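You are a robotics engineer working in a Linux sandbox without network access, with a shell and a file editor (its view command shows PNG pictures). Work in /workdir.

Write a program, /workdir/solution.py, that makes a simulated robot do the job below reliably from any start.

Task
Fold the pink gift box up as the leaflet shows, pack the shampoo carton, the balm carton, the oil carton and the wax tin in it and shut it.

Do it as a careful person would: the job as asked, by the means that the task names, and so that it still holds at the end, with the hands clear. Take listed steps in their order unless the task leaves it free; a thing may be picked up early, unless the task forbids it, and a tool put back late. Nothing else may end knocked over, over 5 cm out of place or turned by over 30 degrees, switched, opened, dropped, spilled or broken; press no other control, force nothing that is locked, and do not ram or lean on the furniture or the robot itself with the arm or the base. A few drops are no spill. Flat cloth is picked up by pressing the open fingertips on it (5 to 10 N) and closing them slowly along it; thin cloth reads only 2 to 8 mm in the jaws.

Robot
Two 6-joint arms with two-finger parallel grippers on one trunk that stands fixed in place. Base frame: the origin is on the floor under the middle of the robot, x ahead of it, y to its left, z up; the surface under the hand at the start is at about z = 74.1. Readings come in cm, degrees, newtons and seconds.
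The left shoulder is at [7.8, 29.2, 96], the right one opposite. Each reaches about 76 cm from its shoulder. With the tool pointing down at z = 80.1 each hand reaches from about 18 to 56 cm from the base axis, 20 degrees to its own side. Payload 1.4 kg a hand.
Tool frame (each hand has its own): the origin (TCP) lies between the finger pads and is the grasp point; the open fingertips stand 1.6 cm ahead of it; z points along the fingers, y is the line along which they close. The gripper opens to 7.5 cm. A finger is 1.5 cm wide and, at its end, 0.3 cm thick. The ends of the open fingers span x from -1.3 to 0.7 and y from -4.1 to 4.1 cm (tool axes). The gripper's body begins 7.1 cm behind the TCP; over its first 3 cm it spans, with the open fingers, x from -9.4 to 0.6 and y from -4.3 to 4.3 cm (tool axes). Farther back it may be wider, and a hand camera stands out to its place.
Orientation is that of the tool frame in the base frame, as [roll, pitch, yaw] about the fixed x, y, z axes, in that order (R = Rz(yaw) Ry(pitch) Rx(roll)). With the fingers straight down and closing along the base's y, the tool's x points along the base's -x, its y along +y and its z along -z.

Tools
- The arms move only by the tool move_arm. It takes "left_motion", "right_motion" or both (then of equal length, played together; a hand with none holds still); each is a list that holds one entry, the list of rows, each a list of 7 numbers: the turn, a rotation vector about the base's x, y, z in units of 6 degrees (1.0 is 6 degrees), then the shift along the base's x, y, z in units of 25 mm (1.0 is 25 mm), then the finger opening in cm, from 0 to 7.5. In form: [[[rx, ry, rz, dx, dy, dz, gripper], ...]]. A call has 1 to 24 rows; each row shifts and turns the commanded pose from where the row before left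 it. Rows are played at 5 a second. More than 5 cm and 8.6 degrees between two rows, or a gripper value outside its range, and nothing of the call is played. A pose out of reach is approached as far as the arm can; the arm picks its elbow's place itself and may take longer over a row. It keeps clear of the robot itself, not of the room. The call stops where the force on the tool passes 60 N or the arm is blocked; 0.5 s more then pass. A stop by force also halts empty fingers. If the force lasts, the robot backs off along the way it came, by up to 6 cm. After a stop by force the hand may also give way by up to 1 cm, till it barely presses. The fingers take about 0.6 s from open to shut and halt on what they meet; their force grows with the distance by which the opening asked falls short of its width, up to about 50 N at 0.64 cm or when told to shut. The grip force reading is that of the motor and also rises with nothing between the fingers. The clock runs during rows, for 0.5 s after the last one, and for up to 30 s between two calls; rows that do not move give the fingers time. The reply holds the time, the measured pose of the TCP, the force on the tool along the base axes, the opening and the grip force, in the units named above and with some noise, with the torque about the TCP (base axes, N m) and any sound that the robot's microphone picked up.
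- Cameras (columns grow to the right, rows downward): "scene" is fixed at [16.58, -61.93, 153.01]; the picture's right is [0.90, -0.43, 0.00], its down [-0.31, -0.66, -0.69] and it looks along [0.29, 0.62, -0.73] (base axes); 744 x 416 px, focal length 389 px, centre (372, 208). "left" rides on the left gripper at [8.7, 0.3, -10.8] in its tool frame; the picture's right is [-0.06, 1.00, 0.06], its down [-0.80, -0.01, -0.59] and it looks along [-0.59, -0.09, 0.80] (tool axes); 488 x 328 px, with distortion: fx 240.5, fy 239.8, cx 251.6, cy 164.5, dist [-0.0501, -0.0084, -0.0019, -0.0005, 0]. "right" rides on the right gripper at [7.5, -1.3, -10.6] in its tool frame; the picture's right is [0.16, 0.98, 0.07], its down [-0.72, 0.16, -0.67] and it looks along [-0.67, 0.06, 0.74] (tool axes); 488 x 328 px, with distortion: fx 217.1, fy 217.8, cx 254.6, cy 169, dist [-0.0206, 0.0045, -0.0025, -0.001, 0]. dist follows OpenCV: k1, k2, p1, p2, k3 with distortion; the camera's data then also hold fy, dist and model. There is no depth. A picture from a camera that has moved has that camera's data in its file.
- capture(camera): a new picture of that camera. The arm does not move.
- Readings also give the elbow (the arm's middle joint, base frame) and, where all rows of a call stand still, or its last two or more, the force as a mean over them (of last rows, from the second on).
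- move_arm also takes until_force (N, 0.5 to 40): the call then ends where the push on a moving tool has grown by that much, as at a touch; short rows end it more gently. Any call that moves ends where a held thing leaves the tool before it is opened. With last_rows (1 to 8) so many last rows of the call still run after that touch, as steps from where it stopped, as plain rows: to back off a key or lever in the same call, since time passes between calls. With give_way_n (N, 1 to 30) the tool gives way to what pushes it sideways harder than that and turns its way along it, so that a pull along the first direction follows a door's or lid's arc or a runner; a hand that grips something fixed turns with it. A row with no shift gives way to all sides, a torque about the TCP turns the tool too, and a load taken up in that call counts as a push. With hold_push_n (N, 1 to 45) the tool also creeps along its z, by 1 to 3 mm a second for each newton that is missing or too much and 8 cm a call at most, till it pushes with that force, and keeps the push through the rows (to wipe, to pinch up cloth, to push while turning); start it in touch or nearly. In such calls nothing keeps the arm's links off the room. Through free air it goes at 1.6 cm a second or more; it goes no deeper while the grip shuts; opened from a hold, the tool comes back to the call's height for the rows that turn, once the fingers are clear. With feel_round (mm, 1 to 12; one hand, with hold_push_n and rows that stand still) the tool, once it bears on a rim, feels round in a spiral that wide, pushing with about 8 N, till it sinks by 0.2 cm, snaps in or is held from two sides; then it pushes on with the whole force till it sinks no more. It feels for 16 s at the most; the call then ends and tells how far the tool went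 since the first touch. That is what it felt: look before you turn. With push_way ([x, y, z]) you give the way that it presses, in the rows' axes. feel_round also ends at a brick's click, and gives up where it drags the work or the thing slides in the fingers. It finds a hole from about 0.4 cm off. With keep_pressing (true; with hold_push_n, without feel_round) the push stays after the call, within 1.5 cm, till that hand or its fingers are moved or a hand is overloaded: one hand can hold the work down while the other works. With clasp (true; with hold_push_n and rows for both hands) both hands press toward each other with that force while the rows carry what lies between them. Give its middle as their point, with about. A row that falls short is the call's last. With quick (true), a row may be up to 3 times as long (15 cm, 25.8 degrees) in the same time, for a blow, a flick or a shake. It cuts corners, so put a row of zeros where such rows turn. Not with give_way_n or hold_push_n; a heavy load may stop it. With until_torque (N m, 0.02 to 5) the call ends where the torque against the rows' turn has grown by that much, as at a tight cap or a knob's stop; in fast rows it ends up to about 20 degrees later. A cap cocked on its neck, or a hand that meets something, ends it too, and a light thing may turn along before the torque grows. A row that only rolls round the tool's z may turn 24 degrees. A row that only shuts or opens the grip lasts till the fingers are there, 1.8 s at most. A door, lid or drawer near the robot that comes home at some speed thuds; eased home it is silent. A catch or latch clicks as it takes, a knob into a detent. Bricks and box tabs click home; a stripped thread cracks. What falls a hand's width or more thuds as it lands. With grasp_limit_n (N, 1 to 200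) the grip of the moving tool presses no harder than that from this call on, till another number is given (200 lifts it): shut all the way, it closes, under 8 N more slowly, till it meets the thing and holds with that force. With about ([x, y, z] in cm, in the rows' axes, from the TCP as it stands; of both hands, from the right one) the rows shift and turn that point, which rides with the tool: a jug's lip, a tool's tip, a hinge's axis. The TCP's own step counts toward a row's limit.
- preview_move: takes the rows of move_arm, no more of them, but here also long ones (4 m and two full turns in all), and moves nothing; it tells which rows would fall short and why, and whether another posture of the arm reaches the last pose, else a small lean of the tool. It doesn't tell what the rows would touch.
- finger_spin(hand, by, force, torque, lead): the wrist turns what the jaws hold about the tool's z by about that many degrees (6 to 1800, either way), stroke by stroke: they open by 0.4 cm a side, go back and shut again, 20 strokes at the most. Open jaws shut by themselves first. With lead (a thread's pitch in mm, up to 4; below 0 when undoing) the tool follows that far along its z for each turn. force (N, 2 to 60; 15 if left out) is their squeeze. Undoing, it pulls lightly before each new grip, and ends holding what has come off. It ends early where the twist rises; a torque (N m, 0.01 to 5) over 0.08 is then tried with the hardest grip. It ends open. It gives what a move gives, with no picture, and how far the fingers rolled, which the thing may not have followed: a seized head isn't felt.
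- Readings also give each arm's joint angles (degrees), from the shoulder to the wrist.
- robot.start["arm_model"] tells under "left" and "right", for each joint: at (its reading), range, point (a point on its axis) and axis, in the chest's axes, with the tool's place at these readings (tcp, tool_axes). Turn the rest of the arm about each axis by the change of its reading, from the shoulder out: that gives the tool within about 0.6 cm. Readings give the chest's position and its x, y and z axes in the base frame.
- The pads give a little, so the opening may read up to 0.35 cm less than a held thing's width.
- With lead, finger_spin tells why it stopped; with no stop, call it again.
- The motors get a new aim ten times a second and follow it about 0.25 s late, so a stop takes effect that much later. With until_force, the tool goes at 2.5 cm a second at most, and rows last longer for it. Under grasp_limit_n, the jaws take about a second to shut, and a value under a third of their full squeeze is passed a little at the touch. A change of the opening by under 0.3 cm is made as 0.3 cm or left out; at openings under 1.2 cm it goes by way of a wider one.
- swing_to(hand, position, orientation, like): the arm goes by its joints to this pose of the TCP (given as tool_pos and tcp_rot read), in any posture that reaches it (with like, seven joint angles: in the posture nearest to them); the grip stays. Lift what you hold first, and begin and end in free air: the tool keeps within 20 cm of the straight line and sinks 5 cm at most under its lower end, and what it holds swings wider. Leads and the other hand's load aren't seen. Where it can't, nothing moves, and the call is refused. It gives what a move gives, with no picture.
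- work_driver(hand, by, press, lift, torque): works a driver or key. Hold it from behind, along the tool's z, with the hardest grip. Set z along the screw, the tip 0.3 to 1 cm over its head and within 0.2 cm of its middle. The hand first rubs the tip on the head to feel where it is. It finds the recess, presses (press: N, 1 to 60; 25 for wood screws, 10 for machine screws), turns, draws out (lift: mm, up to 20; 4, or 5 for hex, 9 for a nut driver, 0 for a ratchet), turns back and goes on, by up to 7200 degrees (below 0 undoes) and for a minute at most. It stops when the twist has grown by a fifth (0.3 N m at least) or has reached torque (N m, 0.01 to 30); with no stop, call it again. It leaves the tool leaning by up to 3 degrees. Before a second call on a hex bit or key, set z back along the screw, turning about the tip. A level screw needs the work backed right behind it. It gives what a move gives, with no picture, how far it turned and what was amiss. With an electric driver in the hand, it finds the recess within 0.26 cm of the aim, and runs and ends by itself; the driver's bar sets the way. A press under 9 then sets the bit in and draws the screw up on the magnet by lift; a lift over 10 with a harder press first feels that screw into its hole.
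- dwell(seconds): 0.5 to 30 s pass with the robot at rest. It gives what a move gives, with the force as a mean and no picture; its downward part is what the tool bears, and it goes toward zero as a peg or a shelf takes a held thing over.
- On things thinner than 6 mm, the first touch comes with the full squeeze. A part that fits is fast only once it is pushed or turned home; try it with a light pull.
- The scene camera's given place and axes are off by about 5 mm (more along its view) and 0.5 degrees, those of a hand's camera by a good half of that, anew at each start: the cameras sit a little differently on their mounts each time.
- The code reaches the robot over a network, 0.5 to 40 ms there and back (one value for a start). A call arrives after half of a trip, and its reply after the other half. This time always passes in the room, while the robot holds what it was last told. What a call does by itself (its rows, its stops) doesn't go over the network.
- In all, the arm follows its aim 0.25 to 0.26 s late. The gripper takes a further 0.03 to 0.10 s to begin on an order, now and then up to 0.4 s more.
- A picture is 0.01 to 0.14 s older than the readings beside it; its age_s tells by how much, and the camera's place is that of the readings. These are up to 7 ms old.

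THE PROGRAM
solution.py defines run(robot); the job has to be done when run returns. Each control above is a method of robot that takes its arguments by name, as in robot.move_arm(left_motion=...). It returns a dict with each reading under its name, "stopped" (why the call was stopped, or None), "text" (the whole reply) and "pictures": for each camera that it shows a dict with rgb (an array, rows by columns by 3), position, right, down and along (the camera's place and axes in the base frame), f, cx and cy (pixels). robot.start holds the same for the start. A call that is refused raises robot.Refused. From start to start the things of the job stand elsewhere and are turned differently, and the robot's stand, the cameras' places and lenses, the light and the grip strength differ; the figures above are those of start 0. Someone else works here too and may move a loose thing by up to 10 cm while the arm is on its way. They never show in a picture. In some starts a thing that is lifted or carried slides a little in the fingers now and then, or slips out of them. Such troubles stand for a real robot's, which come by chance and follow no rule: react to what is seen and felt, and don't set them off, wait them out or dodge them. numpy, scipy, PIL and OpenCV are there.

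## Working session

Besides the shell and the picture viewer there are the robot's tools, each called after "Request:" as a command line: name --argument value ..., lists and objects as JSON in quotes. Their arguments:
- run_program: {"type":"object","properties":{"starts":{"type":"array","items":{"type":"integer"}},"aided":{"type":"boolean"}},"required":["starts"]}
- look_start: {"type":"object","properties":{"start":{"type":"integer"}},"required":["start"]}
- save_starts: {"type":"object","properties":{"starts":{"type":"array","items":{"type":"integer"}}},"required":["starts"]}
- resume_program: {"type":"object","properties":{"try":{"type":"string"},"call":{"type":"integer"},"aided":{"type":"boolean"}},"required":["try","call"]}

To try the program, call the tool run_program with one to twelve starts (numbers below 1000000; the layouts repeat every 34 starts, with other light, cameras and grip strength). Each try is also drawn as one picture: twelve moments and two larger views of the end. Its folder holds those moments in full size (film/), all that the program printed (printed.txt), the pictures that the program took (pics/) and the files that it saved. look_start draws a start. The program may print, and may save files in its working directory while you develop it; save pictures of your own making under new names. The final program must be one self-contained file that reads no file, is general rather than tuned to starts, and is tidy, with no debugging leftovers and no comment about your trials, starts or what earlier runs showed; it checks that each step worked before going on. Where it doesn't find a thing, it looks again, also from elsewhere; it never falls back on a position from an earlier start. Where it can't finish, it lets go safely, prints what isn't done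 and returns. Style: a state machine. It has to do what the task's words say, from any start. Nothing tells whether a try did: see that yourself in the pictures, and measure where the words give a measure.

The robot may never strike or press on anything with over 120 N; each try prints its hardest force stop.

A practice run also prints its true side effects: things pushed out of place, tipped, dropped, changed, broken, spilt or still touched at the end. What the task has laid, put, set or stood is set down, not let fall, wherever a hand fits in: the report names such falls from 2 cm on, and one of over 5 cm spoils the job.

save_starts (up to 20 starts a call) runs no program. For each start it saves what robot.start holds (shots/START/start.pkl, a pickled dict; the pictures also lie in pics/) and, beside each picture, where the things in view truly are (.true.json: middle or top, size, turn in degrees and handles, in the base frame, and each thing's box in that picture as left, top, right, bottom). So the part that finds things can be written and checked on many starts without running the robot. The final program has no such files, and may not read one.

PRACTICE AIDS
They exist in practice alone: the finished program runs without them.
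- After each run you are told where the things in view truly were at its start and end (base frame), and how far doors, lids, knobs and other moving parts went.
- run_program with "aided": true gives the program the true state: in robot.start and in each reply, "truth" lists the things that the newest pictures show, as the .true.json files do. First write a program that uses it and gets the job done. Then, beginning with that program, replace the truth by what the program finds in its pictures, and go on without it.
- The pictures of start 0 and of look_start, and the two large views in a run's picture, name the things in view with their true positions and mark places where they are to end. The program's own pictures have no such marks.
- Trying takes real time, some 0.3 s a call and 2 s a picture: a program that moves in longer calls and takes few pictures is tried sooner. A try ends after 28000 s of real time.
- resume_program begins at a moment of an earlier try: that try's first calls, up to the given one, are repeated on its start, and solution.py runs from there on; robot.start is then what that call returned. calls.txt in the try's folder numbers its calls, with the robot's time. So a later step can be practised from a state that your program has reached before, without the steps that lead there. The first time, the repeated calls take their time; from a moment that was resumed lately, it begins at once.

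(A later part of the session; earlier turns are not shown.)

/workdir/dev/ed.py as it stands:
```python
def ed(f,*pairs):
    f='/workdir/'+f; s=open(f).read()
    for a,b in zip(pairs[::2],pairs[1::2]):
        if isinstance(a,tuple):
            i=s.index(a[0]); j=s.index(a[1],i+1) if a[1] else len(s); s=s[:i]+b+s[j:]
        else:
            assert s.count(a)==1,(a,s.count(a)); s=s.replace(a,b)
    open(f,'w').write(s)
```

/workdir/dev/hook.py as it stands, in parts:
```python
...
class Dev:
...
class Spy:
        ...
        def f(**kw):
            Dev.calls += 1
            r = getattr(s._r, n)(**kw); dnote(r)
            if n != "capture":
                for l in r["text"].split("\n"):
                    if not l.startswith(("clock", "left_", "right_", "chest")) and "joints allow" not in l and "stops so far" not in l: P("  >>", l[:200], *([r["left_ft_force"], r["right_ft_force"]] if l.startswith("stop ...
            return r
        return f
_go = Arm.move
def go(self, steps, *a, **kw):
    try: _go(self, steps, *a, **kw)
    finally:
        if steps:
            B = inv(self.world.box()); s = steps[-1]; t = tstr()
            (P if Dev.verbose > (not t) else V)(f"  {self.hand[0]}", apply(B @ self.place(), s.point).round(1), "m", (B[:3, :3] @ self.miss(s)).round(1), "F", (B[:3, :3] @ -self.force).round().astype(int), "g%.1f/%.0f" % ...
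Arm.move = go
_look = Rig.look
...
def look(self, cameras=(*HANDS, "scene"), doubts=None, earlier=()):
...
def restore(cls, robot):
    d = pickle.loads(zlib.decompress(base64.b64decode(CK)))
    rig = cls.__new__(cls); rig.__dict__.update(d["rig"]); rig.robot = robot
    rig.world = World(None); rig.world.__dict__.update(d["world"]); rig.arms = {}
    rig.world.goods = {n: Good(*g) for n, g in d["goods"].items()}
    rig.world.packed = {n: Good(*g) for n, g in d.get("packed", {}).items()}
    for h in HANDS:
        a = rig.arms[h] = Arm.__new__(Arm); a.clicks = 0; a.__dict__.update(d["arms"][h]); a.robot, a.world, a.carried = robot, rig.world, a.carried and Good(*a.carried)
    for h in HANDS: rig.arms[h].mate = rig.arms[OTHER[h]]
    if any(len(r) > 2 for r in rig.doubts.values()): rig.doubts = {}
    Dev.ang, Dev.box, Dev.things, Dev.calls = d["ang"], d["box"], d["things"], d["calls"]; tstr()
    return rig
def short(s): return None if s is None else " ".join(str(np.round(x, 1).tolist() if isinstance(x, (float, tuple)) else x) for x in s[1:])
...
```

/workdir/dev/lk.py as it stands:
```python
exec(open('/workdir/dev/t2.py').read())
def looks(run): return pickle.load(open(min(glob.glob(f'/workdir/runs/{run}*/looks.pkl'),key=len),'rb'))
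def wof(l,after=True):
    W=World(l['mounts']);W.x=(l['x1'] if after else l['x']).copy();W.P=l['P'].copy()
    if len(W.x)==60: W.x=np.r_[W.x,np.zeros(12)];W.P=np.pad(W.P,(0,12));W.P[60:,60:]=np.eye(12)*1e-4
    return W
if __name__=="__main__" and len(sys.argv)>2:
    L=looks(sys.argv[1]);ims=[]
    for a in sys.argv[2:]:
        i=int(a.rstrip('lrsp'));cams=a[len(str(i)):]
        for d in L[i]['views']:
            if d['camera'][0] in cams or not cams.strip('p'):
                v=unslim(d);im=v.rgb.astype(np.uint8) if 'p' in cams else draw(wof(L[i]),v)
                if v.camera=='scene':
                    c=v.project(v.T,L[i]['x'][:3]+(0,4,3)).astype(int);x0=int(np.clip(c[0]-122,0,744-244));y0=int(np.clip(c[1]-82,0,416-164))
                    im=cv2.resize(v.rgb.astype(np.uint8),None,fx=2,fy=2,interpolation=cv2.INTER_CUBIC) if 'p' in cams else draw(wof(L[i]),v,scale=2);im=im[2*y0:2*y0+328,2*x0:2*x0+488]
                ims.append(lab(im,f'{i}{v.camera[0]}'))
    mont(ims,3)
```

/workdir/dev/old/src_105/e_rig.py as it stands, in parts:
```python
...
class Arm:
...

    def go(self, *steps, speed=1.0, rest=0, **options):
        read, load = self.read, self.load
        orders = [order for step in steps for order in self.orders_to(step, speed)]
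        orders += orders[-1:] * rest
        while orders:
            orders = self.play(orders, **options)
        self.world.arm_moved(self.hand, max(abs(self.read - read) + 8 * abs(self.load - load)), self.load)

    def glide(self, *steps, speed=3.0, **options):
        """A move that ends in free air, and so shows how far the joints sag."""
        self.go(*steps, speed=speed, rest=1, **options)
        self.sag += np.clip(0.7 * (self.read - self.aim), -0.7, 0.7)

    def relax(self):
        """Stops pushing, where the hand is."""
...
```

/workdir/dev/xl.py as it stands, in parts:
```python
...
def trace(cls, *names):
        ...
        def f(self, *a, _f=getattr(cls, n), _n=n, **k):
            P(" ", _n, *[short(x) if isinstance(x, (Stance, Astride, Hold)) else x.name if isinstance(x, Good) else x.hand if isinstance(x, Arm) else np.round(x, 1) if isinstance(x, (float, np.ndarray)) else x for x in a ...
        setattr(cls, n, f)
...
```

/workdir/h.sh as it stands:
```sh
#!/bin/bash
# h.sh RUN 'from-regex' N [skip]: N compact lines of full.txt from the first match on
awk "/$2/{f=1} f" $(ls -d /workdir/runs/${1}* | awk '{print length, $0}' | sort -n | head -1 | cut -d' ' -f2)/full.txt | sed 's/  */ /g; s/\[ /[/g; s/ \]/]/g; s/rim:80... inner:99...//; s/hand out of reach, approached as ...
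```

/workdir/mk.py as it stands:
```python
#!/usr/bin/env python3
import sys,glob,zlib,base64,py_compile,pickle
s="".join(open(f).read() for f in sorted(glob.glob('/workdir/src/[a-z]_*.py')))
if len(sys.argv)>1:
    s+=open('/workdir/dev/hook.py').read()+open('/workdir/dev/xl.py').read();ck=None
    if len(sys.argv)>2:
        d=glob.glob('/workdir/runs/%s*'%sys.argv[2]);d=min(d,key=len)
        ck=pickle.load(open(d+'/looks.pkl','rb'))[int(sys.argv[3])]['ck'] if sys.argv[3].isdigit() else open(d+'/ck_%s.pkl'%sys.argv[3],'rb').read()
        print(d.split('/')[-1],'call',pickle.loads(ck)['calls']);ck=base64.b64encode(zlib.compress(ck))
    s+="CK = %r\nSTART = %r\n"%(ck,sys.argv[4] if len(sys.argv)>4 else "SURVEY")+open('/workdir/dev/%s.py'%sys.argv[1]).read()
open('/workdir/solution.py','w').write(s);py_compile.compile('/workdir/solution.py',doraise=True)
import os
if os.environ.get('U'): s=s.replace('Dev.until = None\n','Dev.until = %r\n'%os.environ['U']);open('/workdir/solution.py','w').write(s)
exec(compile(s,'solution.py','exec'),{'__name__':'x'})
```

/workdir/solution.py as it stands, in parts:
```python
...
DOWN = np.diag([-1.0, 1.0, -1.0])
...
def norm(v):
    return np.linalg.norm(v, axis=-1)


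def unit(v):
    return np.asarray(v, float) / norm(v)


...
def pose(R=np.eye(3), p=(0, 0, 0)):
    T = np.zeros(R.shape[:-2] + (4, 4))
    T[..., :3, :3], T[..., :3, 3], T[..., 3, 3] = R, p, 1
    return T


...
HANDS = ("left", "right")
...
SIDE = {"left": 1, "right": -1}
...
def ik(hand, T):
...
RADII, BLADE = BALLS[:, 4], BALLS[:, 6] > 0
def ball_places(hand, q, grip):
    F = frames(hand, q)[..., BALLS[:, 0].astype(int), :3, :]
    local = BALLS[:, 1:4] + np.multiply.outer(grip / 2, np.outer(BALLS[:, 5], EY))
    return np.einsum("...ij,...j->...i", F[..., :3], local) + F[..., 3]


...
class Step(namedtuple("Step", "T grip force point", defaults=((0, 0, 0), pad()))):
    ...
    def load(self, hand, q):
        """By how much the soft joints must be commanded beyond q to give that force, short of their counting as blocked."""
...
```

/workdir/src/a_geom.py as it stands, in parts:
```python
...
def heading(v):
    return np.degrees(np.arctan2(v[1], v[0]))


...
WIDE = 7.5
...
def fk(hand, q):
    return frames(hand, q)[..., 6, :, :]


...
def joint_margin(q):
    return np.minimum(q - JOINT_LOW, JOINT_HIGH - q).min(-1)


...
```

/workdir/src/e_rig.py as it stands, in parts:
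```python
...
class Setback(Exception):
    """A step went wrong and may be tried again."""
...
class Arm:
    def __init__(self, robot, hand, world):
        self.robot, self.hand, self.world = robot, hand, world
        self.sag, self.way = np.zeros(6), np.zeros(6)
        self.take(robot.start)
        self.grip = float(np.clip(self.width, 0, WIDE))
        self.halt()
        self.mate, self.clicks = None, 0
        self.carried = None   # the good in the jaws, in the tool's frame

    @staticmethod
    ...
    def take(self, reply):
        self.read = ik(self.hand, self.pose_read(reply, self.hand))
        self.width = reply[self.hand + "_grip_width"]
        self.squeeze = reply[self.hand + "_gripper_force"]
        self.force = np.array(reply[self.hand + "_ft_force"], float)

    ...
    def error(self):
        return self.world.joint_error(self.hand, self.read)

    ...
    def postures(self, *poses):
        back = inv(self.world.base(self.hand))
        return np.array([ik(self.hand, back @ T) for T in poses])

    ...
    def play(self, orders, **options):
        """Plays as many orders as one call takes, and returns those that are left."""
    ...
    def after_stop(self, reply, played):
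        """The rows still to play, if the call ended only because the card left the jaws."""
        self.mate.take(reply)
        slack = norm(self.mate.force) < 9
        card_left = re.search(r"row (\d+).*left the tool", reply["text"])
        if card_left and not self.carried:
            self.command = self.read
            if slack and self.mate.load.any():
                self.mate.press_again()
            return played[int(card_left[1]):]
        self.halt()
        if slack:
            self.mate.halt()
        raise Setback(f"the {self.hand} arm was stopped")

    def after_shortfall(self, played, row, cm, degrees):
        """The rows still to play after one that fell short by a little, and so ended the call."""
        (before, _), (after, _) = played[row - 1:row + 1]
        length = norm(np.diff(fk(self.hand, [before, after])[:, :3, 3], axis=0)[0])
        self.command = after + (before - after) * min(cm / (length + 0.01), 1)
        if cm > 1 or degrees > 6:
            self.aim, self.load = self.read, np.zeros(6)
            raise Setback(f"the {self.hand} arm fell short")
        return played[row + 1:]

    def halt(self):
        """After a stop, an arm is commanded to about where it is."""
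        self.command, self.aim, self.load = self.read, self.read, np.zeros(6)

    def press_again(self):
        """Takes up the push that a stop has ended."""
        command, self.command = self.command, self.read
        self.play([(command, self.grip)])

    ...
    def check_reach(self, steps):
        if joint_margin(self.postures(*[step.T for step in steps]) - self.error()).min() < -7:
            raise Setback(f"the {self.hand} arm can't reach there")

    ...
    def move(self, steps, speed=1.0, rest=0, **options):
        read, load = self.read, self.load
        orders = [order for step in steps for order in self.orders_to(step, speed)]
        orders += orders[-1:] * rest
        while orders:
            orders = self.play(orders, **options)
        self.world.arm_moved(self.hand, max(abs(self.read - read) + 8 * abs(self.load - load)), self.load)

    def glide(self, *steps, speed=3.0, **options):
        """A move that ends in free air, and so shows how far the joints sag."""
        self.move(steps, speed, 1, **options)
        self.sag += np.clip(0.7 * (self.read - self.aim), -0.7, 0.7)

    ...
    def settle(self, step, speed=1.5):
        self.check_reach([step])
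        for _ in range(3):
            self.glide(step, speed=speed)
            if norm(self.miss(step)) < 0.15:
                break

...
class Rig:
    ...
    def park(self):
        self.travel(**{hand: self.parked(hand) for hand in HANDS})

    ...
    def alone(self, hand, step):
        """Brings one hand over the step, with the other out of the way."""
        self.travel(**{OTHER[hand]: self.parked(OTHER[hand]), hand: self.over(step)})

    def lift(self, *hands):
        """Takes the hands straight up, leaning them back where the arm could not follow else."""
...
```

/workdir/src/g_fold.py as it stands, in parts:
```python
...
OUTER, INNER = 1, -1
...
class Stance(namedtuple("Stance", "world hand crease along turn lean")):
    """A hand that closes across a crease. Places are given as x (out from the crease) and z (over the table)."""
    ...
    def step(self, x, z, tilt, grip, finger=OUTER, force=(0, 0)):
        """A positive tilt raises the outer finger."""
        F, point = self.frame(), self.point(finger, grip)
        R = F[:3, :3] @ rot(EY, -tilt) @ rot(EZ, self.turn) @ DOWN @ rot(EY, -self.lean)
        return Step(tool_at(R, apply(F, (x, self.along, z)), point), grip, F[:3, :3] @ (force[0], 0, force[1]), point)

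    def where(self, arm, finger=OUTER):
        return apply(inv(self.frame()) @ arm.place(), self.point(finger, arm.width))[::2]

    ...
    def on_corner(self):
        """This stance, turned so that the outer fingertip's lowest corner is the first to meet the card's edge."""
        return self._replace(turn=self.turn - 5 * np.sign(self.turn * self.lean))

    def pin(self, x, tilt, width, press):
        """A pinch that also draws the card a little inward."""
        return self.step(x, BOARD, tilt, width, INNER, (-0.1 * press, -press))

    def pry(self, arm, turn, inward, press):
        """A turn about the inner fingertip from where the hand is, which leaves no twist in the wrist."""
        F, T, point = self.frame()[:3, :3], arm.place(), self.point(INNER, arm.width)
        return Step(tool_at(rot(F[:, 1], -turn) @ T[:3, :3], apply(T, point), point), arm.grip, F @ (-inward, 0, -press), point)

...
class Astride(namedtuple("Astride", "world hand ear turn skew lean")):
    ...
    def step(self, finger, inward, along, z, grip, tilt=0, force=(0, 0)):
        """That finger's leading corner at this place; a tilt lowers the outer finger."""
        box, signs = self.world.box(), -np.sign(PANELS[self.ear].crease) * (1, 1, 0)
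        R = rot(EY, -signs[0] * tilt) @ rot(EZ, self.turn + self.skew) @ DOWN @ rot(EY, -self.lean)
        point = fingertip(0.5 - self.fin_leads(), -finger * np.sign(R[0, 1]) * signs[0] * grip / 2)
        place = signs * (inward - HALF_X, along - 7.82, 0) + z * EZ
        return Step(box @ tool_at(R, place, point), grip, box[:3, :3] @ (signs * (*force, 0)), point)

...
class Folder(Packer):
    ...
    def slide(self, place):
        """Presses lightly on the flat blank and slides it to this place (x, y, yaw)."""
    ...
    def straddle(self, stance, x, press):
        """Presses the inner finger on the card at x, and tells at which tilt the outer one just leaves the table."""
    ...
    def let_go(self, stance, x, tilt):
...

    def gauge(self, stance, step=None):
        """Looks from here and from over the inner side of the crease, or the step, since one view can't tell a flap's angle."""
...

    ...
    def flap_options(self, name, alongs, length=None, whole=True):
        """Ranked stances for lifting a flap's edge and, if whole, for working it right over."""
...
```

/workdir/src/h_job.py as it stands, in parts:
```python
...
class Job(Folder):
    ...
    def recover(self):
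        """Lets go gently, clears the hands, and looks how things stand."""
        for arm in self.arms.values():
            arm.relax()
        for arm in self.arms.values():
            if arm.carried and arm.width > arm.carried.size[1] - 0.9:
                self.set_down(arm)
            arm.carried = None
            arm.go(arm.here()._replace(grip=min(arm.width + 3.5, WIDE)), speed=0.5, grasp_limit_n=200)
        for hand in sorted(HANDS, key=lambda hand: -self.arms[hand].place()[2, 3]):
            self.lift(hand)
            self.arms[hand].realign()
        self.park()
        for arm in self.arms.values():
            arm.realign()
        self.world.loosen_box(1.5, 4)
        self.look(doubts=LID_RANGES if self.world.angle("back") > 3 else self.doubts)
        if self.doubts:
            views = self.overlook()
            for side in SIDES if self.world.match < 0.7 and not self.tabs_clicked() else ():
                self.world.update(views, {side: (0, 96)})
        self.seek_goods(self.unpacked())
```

```bash
cd /workdir && python3 dev/lk.py 108_start6 18 19 && sed -n '/def edge_points\|def support/,/def find_box/p' src/d_world.py | head -150; grep -n "def " src/d_world.py | cut -c1-100
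```

```text
    def support(self, views, x, slack, creases):
        """The length of cut edges, and creases if asked, (pixels) that the views bear out, and the length they should."""
        poses, hit, due = self.poses(x), 0.0, 0.0
        for view in views:
            edges = visible_edges(view, self.eye(view, x), poses)
            if len(edges.px):
                (miss, found), length = find_edges(view, edges, slack), edges.length * (creases | ~edges.scored)
                hit, due = hit + length @ (found * np.exp(-0.5 * (miss / slack) ** 2)), due + length.sum()
        return hit, due

    def merits(self, views, x, guesses, slack):
        """How well the views bear out each guess at the creases. The edges are looked at for the likelier ones only."""
        guesses = np.array([[guess.get(name, x[i]) for name, i in self.CREASE.items()] for guess in guesses])
        xs = [np.r_[x[:4], guess, x[18:]] for guess in guesses]
        foldings, merits = [self.poses(guess) for guess in xs], np.full(len(xs), -np.inf)
        areas = sum(likeness(view, self.eye(view, x), foldings) for view in views) - 0.25 * abs(guesses - self.x[4:18]).sum(1)
        for k in np.argsort(-areas)[:40]:
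            hit, due = self.support(views, xs[k], slack, True)
            merits[k] = areas[k] + hit - 0.4 * due
        return merits

    def scan(self, views, x, doubts):
        """The best few guesses at the doubtful creases, each within its range."""
        grid = np.array(list(itertools.product(*[np.arange(low, high + 1, 2 + len(doubts)) for low, high in doubts.values()])))
        guesses = [{name: angle for names, angle in zip(doubts, row) for name in names.split("&")} for row in grid]
        merits = self.merits(views, x, guesses, 2.5)
        for _ in range(3):
            best = merits.argmax()
            merits[abs(grid - grid[best]).max(1) < 13] = -np.inf
            yield guesses[best]

    def observe(self, views, doubts):
        """Takes in the views, and tells what share of the box's outline they bear out."""
        creases = [i for i in self.CREASE.values() if self.P[i, i] > 0.02]
        self.P[creases, creases] += 4
        best, fits = self.fit(views, self.x, doubts), []
        if doubts:
            for guess in self.scan(views, best[0], doubts):
                start = self.x.copy()
                for name, angle in guess.items():
                    self.expect(name, self.angle(name), 2 + len(guess))
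                    start[self.CREASE[name]] = angle
                fits.append(self.fit(views, start))
            best = max(fits, key=lambda fit: self.merits(views, fit[0], [{}], 1.5)[0])
        self.x, self.P = best
        hit, due = self.support(views, self.x, 1.5, False)
        return hit / (due + 1)

    def update(self, views, doubts):
        """Like observe; but if the box is not where it was, doubts the arms too, and then searches for it anew."""
        x, P = self.x.copy(), self.P.copy()
        self.match = self.observe(views, doubts)
        for far, enough in ((False, 0.72), (True, 0.6 * (len(views) > 1))):
            if self.match < enough:
                first, self.x, self.P = (self.x, self.P, self.match), x.copy(), P.copy()
                if far:
                    self.find_box(views, self.x[3] + np.arange(-45, 46, 3))
                else:
                    self.loosen_box(0.6, 1.5)
                    for hand in {view.camera for view in views} - {"scene"}:
                        self.loosen_arm(hand, 0.8)
                self.match = self.observe(views, doubts)
                if self.match <= first[2] + 0.1:
                    self.x, self.P, self.match = first
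17:    def __init__(self, mounts):
35:    def box(self, x=None):
40:    def box_at(self, place):
50:    def without(self, names):
58:    def angle(self, name):
61:    def poses(self, x=None, changes=()):
65:    def joint_error(self, hand, q, x=None):
72:    def base(self, hand, x=None):
79:    def eye(self, view, x=None):
87:    def expect(self, name, angle, sd=0.1):
92:    def loosen_box(self, shift, turn):
95:    def arm_moved(self, hand, degrees, load):
103:    def loosen_arm(self, hand, cm):
107:    def measure(self, J, miss, sd):
112:    def find_box(self, views, yaws):
135:    def find_table(self, views):
156:    def sight_fingers(self, view, grip):
160:            def corners(six):
180:    def edge_jacobian(self, view, x, eye, poses, edges):
187:        def turned(axes, points):
203:    def fit(self, views, start, skip=()):
232:    def support(self, views, x, slack, creases):
242:    def merits(self, views, x, guesses, slack):
253:    def scan(self, views, x, doubts):
263:    def observe(self, views, doubts):
280:    def update(self, views, doubts):
```

View /workdir/v/a.png

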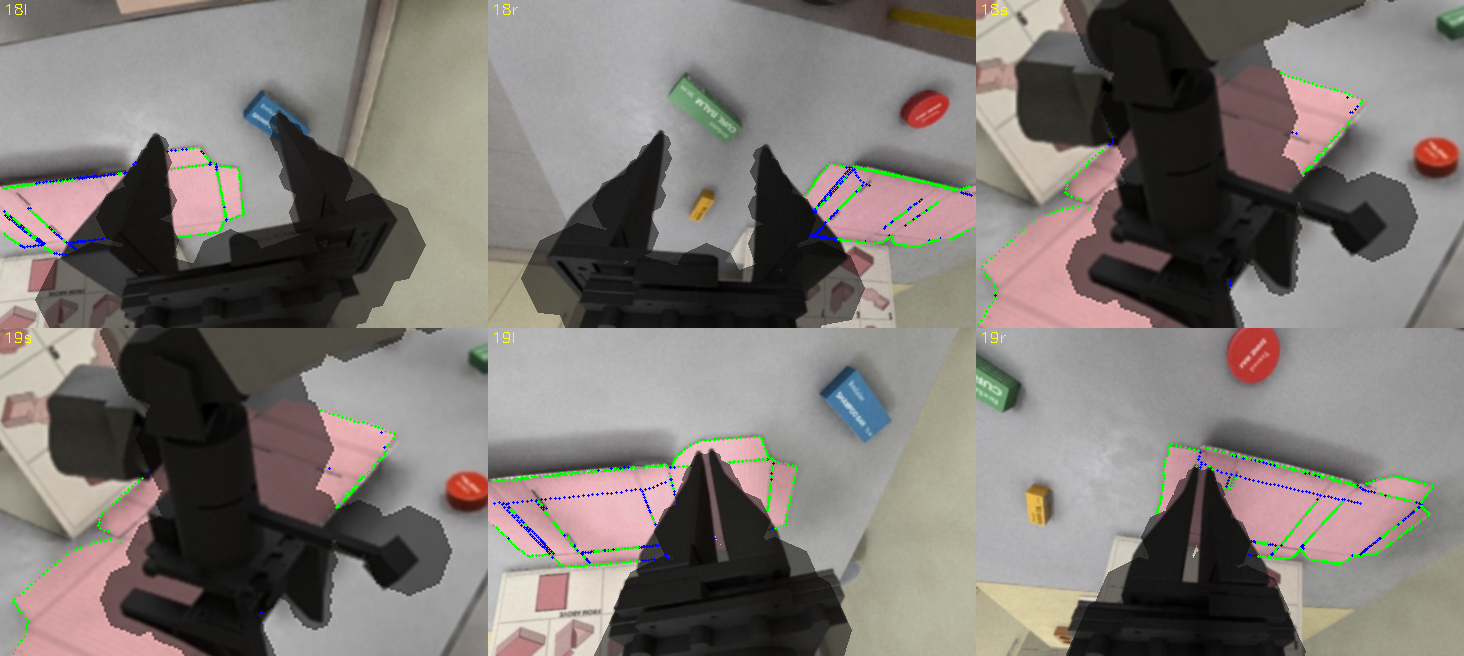

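```bash
cd /workdir && ./mk.py && python3 - <<'E'
exec(open('solution.py').read())
import pickle,glob,json
np.set_printoptions(precision=0,suppress=True,linewidth=200)
for s in range(34):
    try: d=pickle.load(open(f'shots/{s}/start.pkl','rb'))
    except Exception as e: print(s,'none'); continue
    c=np.array(d['pictures']['scene']['position'])
    tj=[json.load(open(f)) for f in glob.glob(f'shots/{s}/pics/*scene*.true.json')][0]
    th=tj if isinstance(tj,list) else tj.get('things',tj)
    b=[t for t in th if t['name']=='pink gift box'][0]['centre']
    out=[]
    for box in (np.array(b),np.array([41,-5,75.])):
      for P in ((32,36),(24,44),(40,42)):
        m=[]
        for h in HANDS:
            q=ik(h,pose(DOWN,(P[0],P[1]*SIDE[h],b[2]+19))); B=ball_places(h,q,3)
            u=unit(box-c); v=B-c; t=v@u
            m.append(((norm(v-np.outer(t,u))-RADII)*norm(box-c)/t).min())
        out.append(np.array(m))
    print(s,c,np.array(b[:2]),*out)
E
```

```text
0 [ 17. -62. 153.] [38.  9.] [30. -4.] [37.  6.] [32. -6.] [40.  1.] [47.  1.] [41. -0.]
1 [ 21.  59. 162.] [50. -9.] [ 9. 36.] [29. 45.] [11. 36.] [ 3. 34.] [20. 42.] [ 5. 36.]
2 [ 39. -70. 143.] [43.  1.] [34.  1.] [39. 21.] [35. -4.] [36.  0.] [41. 18.] [37. -3.]
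3 [ 29.  55. 167.] [ 50. -14.] [25. 33.] [49. 41.] [29. 33.] [15. 34.] [35. 41.] [18. 36.]
4 [ 43.  59. 163.] [ 43. -16.] [23. 28.] [50. 35.] [29. 29.] [13. 33.] [39. 40.] [19. 36.]
5 [ 22. -69. 156.] [40. -7.] [41. -4.] [47. -1.] [43.  2.] [39. -3.] [46.  2.] [40.  0.]
6 [  7.  76. 145.] [51.  5.] [-1. 44.] [-3. 51.] [ 5. 42.] [ 5. 32.] [ 3. 39.] [ 7. 32.]
7 [ -9.  17. 209.] [ 43. -13.] [49. 27.] [55. 36.] [53. 33.] [40. 34.] [45. 43.] [43. 40.]
8 [ 39.  63. 140.] [ 54. -15.] [12. 34.] [45. 41.] [ 2. 32.] [-0. 30.] [26. 35.] [-8. 31.]
9 [ -0. -78. 139.] [ 50. -18.] [51. -2.] [59. -3.] [50.  4.] [36. -0.] [44.  4.] [36. 14.]
10 [  16. -143.  180.] [49. -3.] [38. -1.] [45.  9.] [38. -1.] [35. -1.] [41.  2.] [36.  2.]
11 [-28. -59. 190.] [43.  3.] [38.  6.] [47.  6.] [41. 16.] [44. -1.] [53.  1.] [47. 10.]
12 [ 41.  58. 161.] [ 43. -12.] [18. 30.] [45. 38.] [24. 32.] [12. 33.] [37. 40.] [17. 35.]
13 [  22. -111.  158.] [43. -1.] [34. -0.] [40.  5.] [34.  1.] [34. -1.] [40.  3.] [35.  1.]
14 [ 15.  17. 183.] [40. -3.] [40. 38.] [53. 48.] [49. 43.] [42. 36.] [55. 46.] [51. 41.]
15 [ 17. -74. 147.] [43.  1.] [36. -2.] [43. -7.] [36. 10.] [36. -1.] [43. -6.] [37.  8.]
16 [ 29.  62. 166.] [52. -6.] [10. 39.] [33. 47.] [14. 39.] [ 6. 34.] [26. 41.] [ 9. 36.]
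17 [ 12.  11. 187.] [39.  1.] [36. 42.] [47. 53.] [45. 49.] [43. 35.] [55. 45.] [52. 41.]
18 [ -46. -117.  201.] [ 46. -14.] [50.  1.] [58.  1.] [51.  7.] [41.  4.] [49.  9.] [42.  7.]
19 [ -2. -24. 218.] [43.  1.] [39. 34.] [49. 42.] [45. 37.] [45. 28.] [54. 36.] [50. 30.]
20 [ 18. -76. 141.] [44.  4.] [33. -1.] [40. -3.] [33.  7.] [36. -1.] [42. -7.] [36.  1.]
21 [-53. -62. 215.] [47. -8.] [48.  0.] [58.  1.] [52.  9.] [44.  4.] [52.  3.] [47. 14.]
22 [ 28.  74. 150.] [44.  9.] [-3. 41.] [ 7. 48.] [ 2. 42.] [-4. 31.] [ 5. 37.] [-2. 32.]
23 [ 26. -79. 144.] [ 48. -11.] [42. -2.] [49. 11.] [42. -1.] [35. -2.] [41.  3.] [36.  2.]
24 [ 14. -66. 140.] [44. -4.] [39.  1.] [46. -6.] [39. 10.] [38.  2.] [44. -5.] [38. 11.]
25 [ 19. -66. 157.] [40. -5.] [40.  0.] [47.  3.] [42. -1.] [40. -1.] [47.  4.] [41. -3.]
26 [ 24. -87. 144.] [43.  1.] [33. -2.] [39.  3.] [33.  1.] [34. -0.] [39.  2.] [34. -1.]
27 [  1.  33. 171.] [ 50. -16.] [44. 30.] [53. 40.] [48. 33.] [31. 37.] [36. 46.] [34. 40.]
28 [ 22.  55. 166.] [ 42. -11.] [14. 32.] [32. 40.] [18. 34.] [10. 35.] [27. 43.] [13. 37.]
29 [  2.  55. 159.] [ 41. -14.] [ 1. 28.] [ 5. 37.] [13. 31.] [-5. 34.] [ 2. 43.] [ 5. 36.]
30 [ 43.  75. 144.] [48. -3.] [11. 34.] [30. 40.] [-5. 34.] [ 5. 29.] [26. 34.] [-4. 31.]
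31 [ 33. -61. 162.] [47. -1.] [41.  3.] [49. 27.] [42.  7.] [40. -1.] [47. 20.] [42.  2.]
32 [ 21.  63. 163.] [39. -4.] [-2. 34.] [15. 42.] [ 0. 37.] [ 1. 33.] [18. 41.] [ 3. 35.]
33 [ 34. -82. 143.] [45. -7.] [37. -0.] [42. 13.] [37.  0.] [34. -2.] [38. 11.] [34.  1.]
```

```bash
cd /workdir && sed -i 's/else np.round(x, 1) if isinstance(x, (float, np.ndarray)) else x for x in a/else np.round(x, 1) if isinstance(x, (float, np.ndarray)) else "" if isinstance(x, list) else x for x in a/' dev/hook.py; grep "look#\|SETBACK\|^==\|slide\|drag\|ratchet" runs/108_start6/out.txt | sed -n '22,75p' | sed 's/  */ /g' | awk '/ratchet/{if($0==p)next; p=$0} {print}' | cut -c1-110
```

```text
== fold_sides
 drag [42.4 0. 26.5]
 look#22 c265 ls 0.86 [ 0. -0.1 -0.2 0.3] s-:97/57
 look#23 c277 lrs 0.66 [-0.3 0. -0.2 -0. ] s-:96/46
 look#24 c280 lrs 0.66 [-0.3 0. -0.2 -0. ] s-:96/46
 drag [ 42.4 0. -15.5]
 look#25 c283 ls 0.86 [-0.3 0. -0.2 -0.1] s-:96/46
 look#26 c294 lrs 0.63 [-0.4 0.1 -0.2 -0.8] s-:94/44
 look#27 c299 lrs 0.58 [-0.3 0.1 -0.2 -0.6] s-:90/44
 look#28 c302 lrs 0.90 [-0. -0. -0.2 -0. ] be-:1/0 s-:44/44 fe-:-1/-1
 look#30 c325 rs 0.86 [ 0.4 0. -0.2 0.3] s+:-2/0
 look#31 c327 r 0.83 [ 0.3 0.1 -0.2 0.2] s-:39/44
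 look#32 c353 rs 0.84 [ 0.3 0. -0.2 0.4] s+:-2/0
 look#33 c355 r 0.80 [ 0.2 0. -0.3 0.3] s-:39/44
 look#34 c375 rs 0.87 [ 0.2 -0. -0.3 0.3] s-:39/44 s+:-2/0
 look#35 c377 r 0.81 [ 0.2 0. -0.3 0.1] s-:38/44
 look#36 c400 rs 0.87 [ 0.2 -0. -0.3 0.2] s-:38/44 s+:-2/0
 look#37 c402 r 0.81 [ 0.1 -0. -0.3 0.1] s-:38/44
 look#38 c425 rs 0.85 [ 0.2 -0. -0.3 0.1] s-:39/44 s+:-2/0
 look#39 c427 r 0.84 [ 0.2 0. -0.3 0. ] s-:39/44
 look#40 c449 rs 0.85 [ 0.2 -0.1 -0.3 0. ] s+:-3/0
 look#41 c451 r 0.82 [ 0.2 -0.1 -0.3 -0. ] s-:39/44
 look#42 c472 rs 0.88 [ 0.2 -0.1 -0.3 0.1] s-:39/44 s+:-2/0
 look#43 c474 r 0.79 [ 0.1 -0. -0.3 -0. ] s-:39/44
 look#44 c499 rs 0.84 [ 0.1 -0. -0.3 -0.1] s-:38/44 s+:0/0
 look#45 c501 r 0.82 [ 0.1 -0. -0.3 -0.1] s-:38/44
 look#46 c522 rs 0.84 [ 0.2 -0.1 -0.3 0.1] s-:38/44 s+:-2/0
 look#47 c524 r 0.82 [ 0.1 -0.1 -0.3 -0. ] s-:38/44
 look#48 c546 rs 0.88 [ 0.1 -0.1 -0.3 0. ] s-:39/44 s+:-2/0
 look#49 c548 r 0.83 [ 0.1 -0.1 -0.3 -0.1] s-:38/44
 look#50 c570 rs 0.85 [ 0.2 -0.1 -0.3 -0. ] s-:39/44 s+:-2/0
 look#51 c572 r 0.80 [ 0.2 -0.1 -0.3 -0. ] s-:39/44
 look#52 c596 rs 0.83 [ 0.2 -0.1 -0.3 -0.2] s-:38/44 s+:-3/0
 look#53 c598 r 0.85 [ 0.2 -0.1 -0.3 -0.2] s-:39/44
 look#54 c621 rs 0.85 [ 0.2 -0.1 -0.3 -0.1] s-:39/44 s+:-2/0
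 look#55 c623 r 0.87 [ 0.2 -0.1 -0.3 -0.1] s-:39/44
 look#56 c644 rs 0.88 [ 0.2 -0.1 -0.3 0.2] s+:-3/0
SETBACK the side does not stay up crease ['fold_sides', 'crease']
== recover
 look#57 c654 lrs 0.92 [ 0. -0.1 -0.3 -0.2] s+:0/0
 look#58 c659 lr 0.93 [ 0. -0. -0.3 -0.3] s+:0/0
== fold_sides
 ratchet right side- 3 -90 19 4.7 172
 look#62 c686 rs 0.65 [-0.7 0.3 -0.3 -1.5] s-:86/71
 look#63 c697 rs 0.84 [-0. 0. -0.3 -0.3] be-:-1/-1 s-:79/79 fe-:-1/-1
 drag [ 42.4 0. -15.5]
 ratchet right side- 3 -90 12 4.7 172
 look#67 c729 rs 0.84 [-0.1 -0. -0.3 -0.6] be-:-3/-7 s-:83/84 fe-:-8/-7
 look#68 c740 rs 0.84 [-0.1 0. -0.3 0.2] be-:-11/-10 s-:84/86 fe-:-11/-10
 drag [ 42.4 0. -15.5]
 look#73 c781 rs 0.87 [ 0.1 -0. -0.3 0.6] s+:-2/0
 look#75 c804 rs 0.84 [ 0.2 -0.1 -0.3 0.6] s+:-3/0
```

```bash
cd /workdir && ./h.sh 108_start6 "look#34 " 28; grep "crack\|SETBACK\|drag\|slide\|ratchet" runs/108_start6/out.txt | uniq -c | cut -c1-90
```

```text
 look#34 c375 rs 0.87 [0.2 -0. -0.3 0.3] s-:39/44 s+:-2/0
 crack right side+ -6 90 19 4.7 2.7
 r [7. -6.2 2.2] m [-0.1 -0.2 -0.3] F [3 4 -1] g7.4/0 
 look#35 c377 r 0.81 [0.2 0. -0.3 0.1] s-:38/44
 r [7.2 -6.1 1.2] m [0.1 -0.1 0.] F [-6 -4 1] g7.4/0 
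 r [7.1 -6. 1.2] m [0. 0. 0.] F [-5 -4 -1] g7.4/0 
 r [7. -6. 1.3] m [-0.1 0. 1.] F [0 -2 -8] g7.4/0 
 r [7.1 -6.6 0.4] m [-0. -0.6 0.1] F [6 3 -41] g7.3/0 
 r [7.1 -6.5 0.3] m [-0. -0.5 0.1] F [-4 -2 -38] g7.4/0 
 r [7.1 -6.4 0.4] m [-0. -0.4 0.1] F [-7 -4 -38] g7.4/0 
 r [7.1 -6.4 0.3] m [-0. -0.4 0.] F [-5 -2 -37] g7.4/0 
 r [7.1 -6.4 0.3] m [0. -0.4 0.] F [-6 -3 -37] g7.4/0 
 r [7.1 -6.4 0.3] m [0. -0.4 0.] F [-7 -3 -36] g7.4/0 
 r [7.1 -6.4 0.3] m [-0. -0.4 0.] F [2 3 -36] g7.4/0 
 r [7.1 -6.4 0.3] m [-0. -0.4 0.] F [-2 1 -34] g6.5/12 
 r [7.2 -6.5 0.3] m [-0.1 -0. 0.] F [-8 -1 -31] g6.5/11 s+=3
 r [7.2 -6.5 0.3] m [0. -0. -0.] F [-8 0 -31] g6.5/15 s+=6
 r [7.3 -6.5 0.3] m [0. 0. -0.] F [-9 0 -29] g6.4/14 s+=8
 r [7.3 -6.5 0.3] m [0. 0. -0.] F [-8 -1 -29] g6.4/13 s+=11
 r [7.3 -6.5 0.3] m [0. -0. 0.] F [-10 -2 -28] g6.4/12 s+=13
 r [7. -6.4 0.3] m [-0.3 0. -0.1] F [-6 -1 -28] g5.7/0 s+=0
 r [7.9 -6.6 0.6] m [0.6 -0.2 0.3] F [-2 0 -26] g6.7/0 
 r [7.5 -6.3 2.] m [-0.2 -0.3 -0.5] F [-2 -3 0] g7.3/0 
 r [7.7 -5.5 3.7] m [0.2 0.5 0.7] F [-2 -2 -1] g7.3/0 
 look#36 c400 rs 0.87 [0.2 -0. -0.3 0.2] s-:38/44 s+:-2/0
 crack right side+ -6 90 19 4.7 2.7
 r [6.7 -6.3 2.] m [-0.1 -0.3 -0.5] F [0 0 0] g7.3/0 
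 look#37 c402 r 0.81 [0.1 -0. -0.3 0.1] s-:38/44
      6   crack left side- -6 -90 -12 4.7 2.7
      4   ratchet left side- -6 -90 -12 4.7 172
      1 SETBACK the left arm can't reach there check_reach ['fold_sides', 'crease', 'f']
      1   drag [42.4  0.  26.5]
      1   drag [ 42.4   0.  -15.5]
     14   crack right side+ -6 90 19 4.7 2.7
      1 SETBACK the side does not stay up crease ['fold_sides', 'crease']
      2   ratchet right side- 3 -90 19 4.7 172
      1   drag [ 42.4   0.  -15.5]
      2   ratchet right side- 3 -90 12 4.7 172
      1   drag [ 42.4   0.  -15.5]
     14   crack right side+ -6 90 19 4.7 2.7
      1 SETBACK the side does not stay up crease ['fold_sides', 'crease']
     14   crack right side+ -6 90 19 4.7 2.7
      1 SETBACK the side does not stay up crease ['fold_sides', 'crease']
     14   crack right side+ -6 90 19 4.7 2.7
      1 SETBACK the side does not stay up crease ['fold_sides', 'crease']
     14   crack right side+ -6 90 19 4.7 2.7
      1 SETBACK the side does not stay up crease ['fold_sides', 'crease']
     14   crack right side+ -6 90 19 4.7 2.7
      1 SETBACK the side does not stay up crease ['fold_sides', 'crease']
      1   drag [ 39.4   0.  -15.5]
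      7   crack right side+ -6 90 12 4.7 2.7
      5   ratchet right side+ -6 90 12 4.7 172
      1 SETBACK the box has crept away crease ['fold_sides', 'crease']
```

```bash
cd /workdir && cat dev/cs.py; python3 dev/cs.py 105 | cut -c1-200; python3 dev/cs.py 108 | cut -c1-260
```

```text
import sys,re,glob
for run in sys.argv[1:]:
  for d in sorted(glob.glob(f'/workdir/runs/{run}*')):
    out=[];cur=None
    for l in open(d+'/full.txt'):
        w=l.split()
        if not w: continue
        if w[0] in('crack','ratchet','==','scoop_front','press','bear_down'):
            if cur: out.append(cur)
            cur=None
            if w[0]=='crack': cur=[{'rim':'(?:front|rim|inner)'}.get(w[2],w[2].replace('side','s').replace('wing','w')),0,w[1][0]+w[3]+','+w[5]]
        elif cur and w[0] in 'lr':
            for a in re.findall(' '+cur[0].replace('+','\\+')+r'=(\d+)',l): cur[1]=max(cur[1],int(a))
    if cur: out.append(cur)
    s='';last=None
    for n,a,st in out:
        n='fr' if '(' in n else n
        if (n,st)!=last: s+=f' {n}[{st}]:';k=0
        k+=1
        s+=(f'{a},' if k<9 else '.' if a<19 else str(a));last=(n,st)
    print(d.split('/')[-1],re.sub(r'\.{6,}',lambda m:'..x%d'%len(m[0]),s)[:330])
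105_start1  s-[r6,19]:33, s+[r-6,19]:37, fr[r-1.5,12]:18, flap[l3,4]:34, w+[l2,4]:14,25, w-[l-2,-3]:31,
105_start15  s-[l-3,12]:35, s+[r-6,12]:37, fr[r-1.5,12]:25, flap[l3,4]:0,0,13,43, w+[l2,4]:45, w-[l-2,-3]:31,
105_start17  s+[l6,4]:39, s-[l0,4]:33, fr[r-1.5,12]:26, flap[l-3,4]:37, w+[l2,-3]:48, w-[l-2,-3]:43,
105_start18  s-[r0,12]:32, s+[r0,4]:36, fr[r-1.5,12]:25, flap[l-3,4]:41, w+[l2,4]:35, w-[l-2,-3]:39,
105_start20  s-[l0,12]:21,32, s+[l6,4]:14,29, fr[r-1.5,12]:28, flap[l0,4]:42, w+[l2,19]:45, w-[l-2,-3]:41,
105_start21  s-[r0,19]:35, s+[r-6,12]:38, fr[r-1.5,12]:26, flap[l0,4]:38, w+[l2,4]:49, w-[l-2,-3]:42,
105_start5  s-[r-3,4]:33, s+[r-6,19]:40, fr[r-1.5,12]:31, flap[l0,4]:0,38, w+[l2,4]:44, w-[l-2,-3]:0,2,27,
105_start6  s-[l-6,-12]:8,14,9,14,34, s+[r-6,12]:16,
108_start22  s+[l0,4]:34, s-[l0,-3]:0,38,65, s-[l0,4]:60, fr[l1.5,12]:25, flap[r-3,12]:45, w+[r-2,19]:43, w-[r-2,4]:46,
108_start23  s-[r0,19]:24, s+[r-3,19]:26,40, fr[r-1.5,12]:24, flap[l3,4]:38, w+[l2,-3]:0,31, w-[l-2,4]:43,
108_start24  s-[l-3,12]:0,26, s+[l6,19]:36, fr[r-1.5,12]:40, flap[l-3,4]:0,
108_start25  s+[r-3,19]:39, s-[r-6,-3]:32, fr[r-1.5,12]:22, flap[l-3,4]:37, w+[l2,4]:13,46, w-[l-2,-3]:40,
108_start26  s-[l0,12]:32, s+[l3,12]:39, fr[r-1.5,12]:25, flap[l0,4]:39, w+[l2,-3]:6,25, w-[l-2,4]:35,
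108_start27  s-[r0,-3]:32, s+[r0,4]:34, fr[r-1.5,12]:30, flap[l0,12]:33,65, w+[l2,12]:47, w-[l-2,12]:39,
108_start28  s-[r0,4]:33, s+[r0,19]:36, fr[r-1.5,12]:26, flap[l-3,4]:36, w+[l2,4]:22,54, w-[l-2,-3]:38,
108_start6  s-[l-6,-12]:8,12,8,13,20,36, s+[r-6,19]:11,12,11,13,12,13,13,13,..x76 s+[r-6,12]:14,14,13,14,15,24,33,
```

```bash
cd /workdir && python3 - <<'E'
exec(open('dev/ed.py').read())
ed('src/e_rig.py',
'''        self.halt()
        self.mate, self.clicks = None, 0''','''        self.halt()
        self.mate, self.clicks = None, 0''',
'''        self.width = reply[self.hand + "_grip_width"]''','''        self.angles = reply[self.hand + "_joint angles"]
        self.width = reply[self.hand + "_grip_width"]''',
('        self.mate.take(reply)\n        slack','    def after_shortfall'),
'''        self.mate.take(reply)
        self.adrift = self.mate.adrift = True
        card_left = re.search(r"row (\\d+).*left the tool", reply["text"])
        if card_left and not self.carried:
            self.command = self.read
            self.mate.resume()
            return played[int(card_left[1]):]
        self.halt()
        self.mate.halt()
        raise Setback(f"the {self.hand} arm was stopped")

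''',
'''        self.command = after + (before - after) * min(cm / (length + 0.01), 1)
''','''        self.command, self.adrift = after + (before - after) * min(cm / (length + 0.01), 1), True
''',
('    def press_again','    def go(self'),
'''    def resume(self):
        """Takes up the command that the other arm's stop has ended."""
        command, self.command = self.command, self.read
        self.play([(command, self.grip)])

    def realign(self):
        """Rows only add to the robot's command, which a stop leaves uncertain. A swing in free air sets it outright."""
        T = fk(self.hand, self.command)
        with contextlib.suppress(self.robot.Refused):
            self.take(self.robot.swing_to(hand=self.hand, position=T[:3, 3].tolist(), like=list(self.angles),
                                          orientation=Rotation.from_matrix(T[:3, :3]).as_euler("xyz", degrees=True).tolist()))
            self.adrift = False

''',
('    def go(self','        read, load = self.read'),'''    def go(self, *steps, speed=1.0, rest=0, **options):
''',
'''        self.move(steps, speed, 1, **options)
        self.sag +=''','''        self.go(*steps, speed=speed, rest=1, **options)
        if self.adrift:
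            self.realign()
        self.sag +=''',
'''        self.check_reach([step])
''','''        if joint_margin(self.postures(step.T)[0] - self.error()) < -12:
            raise Setback(f"the {self.hand} arm can't reach there")
''',
'''        self.mate, self.clicks = None, 0
''','''        self.mate, self.clicks = None, 0
        self.adrift = False   # whether the robot's command may differ from self.command
''')
ed('dev/hook.py','_go = Arm.move\ndef go(self, steps, *a, **kw):\n    try: _go(self, steps, *a, **kw)','_go = Arm.go\ndef go(self, *steps, **kw):\n    try: _go(self, *steps, **kw)','Arm.move = go','''Arm.go = go
_ra = Arm.realign
def ra(self):
    d = self.read - self.command; _ra(self); P("  realign", self.hand, d.round(1), (self.read - self.command).round(1), self.adrift)
Arm.realign = ra''','a.clicks = 0;','a.clicks = 0; a.adrift = True; a.angles = robot.start[h + "_joint angles"];')
E
head -20 src/a_geom.py | grep import; grep -n "realign" src/*.py
cat > dev/x3.py <<'E'
def crack(self, stance, length, rise, press, draw, squeeze, nip=0.3, first=6.1, turn=2.7):
    arm, stance = self.arms[stance.hand], stance.on_corner()
    x = length - 7.1
    level = self.straddle(stance, x, press) - 0.3
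    arm.go(stance.pin(x, level, WIDE, press))
    arm.go(stance.pin(x, level, 7, press)._replace(grip=first), rest=3, grasp_limit_n=squeeze)
    low = stance.where(arm)[1]; log = []
    for turns in range(18):
        inward = np.clip(draw + 8 * (stance.where(arm, INNER)[0] - x + 0.2), 2, draw)
        arm.grip = arm.width - nip if abs(arm.width - nip - arm.grip) > 0.31 else arm.grip - 0.31
        arm.go(*[stance.pry(arm, t, inward, press) for t in (0.3, turn / 2 + 0.15, turn)])
        log.append("%.0f(%.1f/%.0f,%.1f)" % (Dev.ang["side+"], arm.width, arm.squeeze, stance.where(arm, INNER)[0] - x))
        if stance.where(arm)[1] > low + rise or turns > 1 and arm.squeeze < 1.5 or arm.width < length + 0.3 or Dev.ang["side+"] > 19: break
    arm.go(stance.pry(arm, 0, 0, 25)._replace(grip=min(arm.width + 1, WIDE)))
    self.let_go(stance, stance.where(arm, INNER)[0], heading(stance.where(arm) - stance.where(arm, INNER)))
    P("TRY", short(stance), press, draw, squeeze, nip, *log, "->", Dev.ang["side+"])
def main(robot):
    Dev.cheat = False; Dev.verbose = 0
    job = restore(Job, robot); job.doubts = {"side+": (0, 36)}
    P([(round(r, 1), short(s)) for r, c, h, b, s in job.flap_options("side+", (0, -3, 3, -6, 6), whole=False)][:12])
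    s = Stance(job.world, "right", "side+", -6, 90, 19)
    job.alone(s.hand, s.step(-2.3, 0, 0, WIDE, INNER)); job.look()
    for lean, along, a in ((19, -6, (39, 10, 25, 0.5)), (19, -6, (39, 18, 25, 0.5)), (19, -6, (46, 16, 30, 0.6)), (19, 0, (39, 10, 17.5)), (4, -6, (39, 10, 17.5)), (4, -6, (39, 16, 25, 0.5))):
        t = s._replace(lean=lean, along=along)
        try: crack(job, t, 4.72, 2.7, *a)
        except Setback as e: P(e); job.lift("right")
        job.gauge(t)
E
./mk.py x3 108_start6 58 SIDES
```

```text
import enum
import itertools
import re
from collections import namedtuple
from contextlib import contextmanager
import cv2
import numpy as np
from scipy.ndimage import maximum_filter1d
from scipy.optimize import least_squares
from scipy.spatial.distance import cdist
from scipy.spatial.transform import Rotation
src/e_rig.py:155:    def realign(self):
src/e_rig.py:175:            self.realign()
src/h_job.py:339:            self.arms[hand].realign()
src/h_job.py:342:            arm.realign()
108_start6 call 659
```

Request:
resume_program --try "108_start6" --call 659 --aided true

```text
start 6: the program ran to its end; ended at 720 s after 1 calls; force stops 0; side effects: none; picture: runs/111_start6/film.png
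truly, at the start (base frame, cm): pink gift box middle [50.7, 5.0, 74.1], turned 0.0 degrees; shampoo carton middle [42.9, 43.4, 75.0], turned 44.0 degrees; pink gift box inside top [50.7, 5.2, 74.3], turned 0.0 degrees; balm carton middle [38.0, -36.3, 75.1], turned -124.0 degrees; oil carton middle [59.1, -35.0, 75.1], turned 164.0 degrees; wax tin middle [32.5, -5.3, 75.1], turned -33.0 degrees; pink gift box left back ear middle [39.2, 15.5, 74.1], turned to 0.0 degrees (shut 90.0, open 0.0); pink gift box left side middle [39.2, 5.0, 74.1], turned to 0.0 degrees (shut 90.0, open 0.0); pink gift box left lid wing middle [40.2, 25.8, 74.1], turned to 0.0 degrees (shut 90.0, open 0.0); pink gift box back wall middle [50.7, 15.6, 74.1], turned to -0.0 degrees (shut 90.0, open 0.0); pink gift box left front ear middle [39.2, -5.7, 74.1], turned to -0.0 degrees (shut 90.0, open 0.0); pink gift box lid middle [50.7, 25.6, 74.1], turned to 0.0 degrees (shut 90.0, open 0.0); pink gift box inner wall middle [50.7, -10.8, 74.1], turned to 0.0 degrees (shut 90.0, open 0.0); pink gift box front wall middle [50.7, -5.5, 74.1], turned to -0.0 degrees (shut 90.0, open 0.0); pink gift box wall top middle [50.7, -8.2, 74.1], turned to -0.0 degrees (shut 90.0, open 0.0); pink gift box lid flap middle [50.6, 35.1, 74.1], turned to 0.0 degrees (shut 90.0, open 0.0)
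truly, at the end (base frame, cm): pink gift box middle [45.5, 3.0, 74.1], turned -21.0 degrees; shampoo carton middle [42.9, 43.4, 75.0], turned 44.0 degrees; pink gift box inside top [45.6, 3.2, 74.3], turned -21.0 degrees; balm carton middle [38.0, -36.3, 75.1], turned -124.0 degrees; oil carton middle [59.1, -35.0, 75.1], turned 164.0 degrees; wax tin middle [35.3, -24.2, 75.1], turned -129.0 degrees; pink gift box inner wall middle [39.7, -11.8, 74.1], turned to -0.0 degrees (shut 90.0, open 0.0); pink gift box wall top middle [40.7, -9.3, 74.1], turned to -0.0 degrees (shut 90.0, open 0.0); pink gift box front wall middle [41.7, -6.8, 74.1], turned to 0.0 degrees (shut 90.0, open 0.0); pink gift box left front ear middle [31.5, -3.1, 75.7], turned to -1.2 degrees (shut 90.0, open 0.0); pink gift box right front ear middle [52.3, -11.2, 74.1], turned to 0.5 degrees (shut 90.0, open 0.0); pink gift box left side middle [35.4, 6.9, 75.8], turned to 44.5 degrees (shut 90.0, open 0.0); pink gift box left lid wing middle [43.3, 26.2, 74.1], turned to 0.0 degrees (shut 90.0, open 0.0); pink gift box right side middle [56.2, -1.2, 74.1], turned to 0.1 degrees (shut 90.0, open 0.0); pink gift box left back ear middle [39.2, 16.7, 75.8], turned to 0.2 degrees (shut 90.0, open 0.0); pink gift box back wall middle [49.3, 12.8, 74.1], turned to -0.0 degrees (shut 90.0, open 0.0)
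truly, parts that move: pink gift box left back ear turns from 90 (shut) to 0 (open) degrees: 0 at the start, 0 to 0.2 on the way, 0.2 at the end; pink gift box left side turns from 90 (shut) to 0 (open) degrees: 0 at the start, 0 to 105.3 on the way, 44.5 at the end; pink gift box left lid wing turns from 90 (shut) to 0 (open) degrees: 0 at the start, 0 to 0 on the way, 0 at the end; pink gift box back wall turns from 90 (shut) to 0 (open) degrees: -0 at the start, -0 to 0.2 on the way, -0 at the end; pink gift box left front ear turns from 90 (shut) to 0 (open) degrees: -0 at the start, -1.8 to -0 on the way, -1.2 at the end; pink gift box lid turns from 90 (shut) to 0 (open) degrees: 0 at the start, -0.2 to 0 on the way, -0 at the end; pink gift box inner wall turns from 90 (shut) to 0 (open) degrees: 0 at the start, 0 to 0 on the way, -0 at the end; pink gift box front wall turns from 90 (shut) to 0 (open) degrees: -0 at the start, -0 to 0.2 on the way, 0 at the end
```

```bash
cd /workdir && grep -v "^  [lr] \|look#" $(ls -d runs/* | tail -1)/full.txt | sed 's/  */ /g' | cut -c1-400
```

```text
[(np.float64(2.1), 'right side+ -6 90 26')]
 job.look()
 ~~~~~~~~~^^^^^^^^^^^^^^^^^^^^^^^^^^^^^^^^^^^^^^^^^
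 File "solution.py", line 1252, in alone
 self.travel(**{OTHER[hand]: self.parked(OTHER[hand]), hand: self.over(step)})
 ~~~~~~~~~~~^^^^^^^^^^^^^^^^^^^^^^^^^^^^^^^^^^^^^^^^^^^^^^^^^^^^^^^^^^^^^^^^^^
 File "solution.py", line 1238, in travel
 self.arms[hand].glide(*steps, speed=4.0)
 ~~~~~~~~~~~~~~~~~~~~~^^^^^^^^^^^^^^^^^^^
 File "solution.py", line 1029, in glide
 self.realign()
 ~~~~~~~~~~~~^^
 File "solution.py", line 2558, in ra
 d = self.read - self.command; _ra(self); P(" realign", self.hand, d.round(1), (self.read - self.command).round(1), self.adrift)
 ~~~^^^^^^
 File "solution.py", line 1012, in realign
 with contextlib.suppress(self.robot.Refused):
 ^^^^^^^^^^
NameError: name 'contextlib' is not defined. Did you forget to import 'contextlib'?

END call 660 t=720 s-=44 fe-=-1 box=45.5,3.0,-21,t0
```

```bash
cd /workdir && python3 - <<'E'
exec(open('dev/ed.py').read())
ed('src/a_geom.py','from contextlib import contextmanager','from contextlib import contextmanager, suppress')
ed('src/e_rig.py','contextlib.suppress','suppress')
ed('src/h_job.py','''            self.lift(hand)
            self.arms[hand].realign()
        self.park()
        for arm in self.arms.values():
            arm.realign()
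''','''            self.lift(hand)
        self.park()
''')
ed('dev/x3.py','    P([(round','    job.slide(np.array([38., -3, -21]))\n    P([(round')
E
./mk.py x3 108_start6 58 SIDES
```

```text
108_start6 call 659
```

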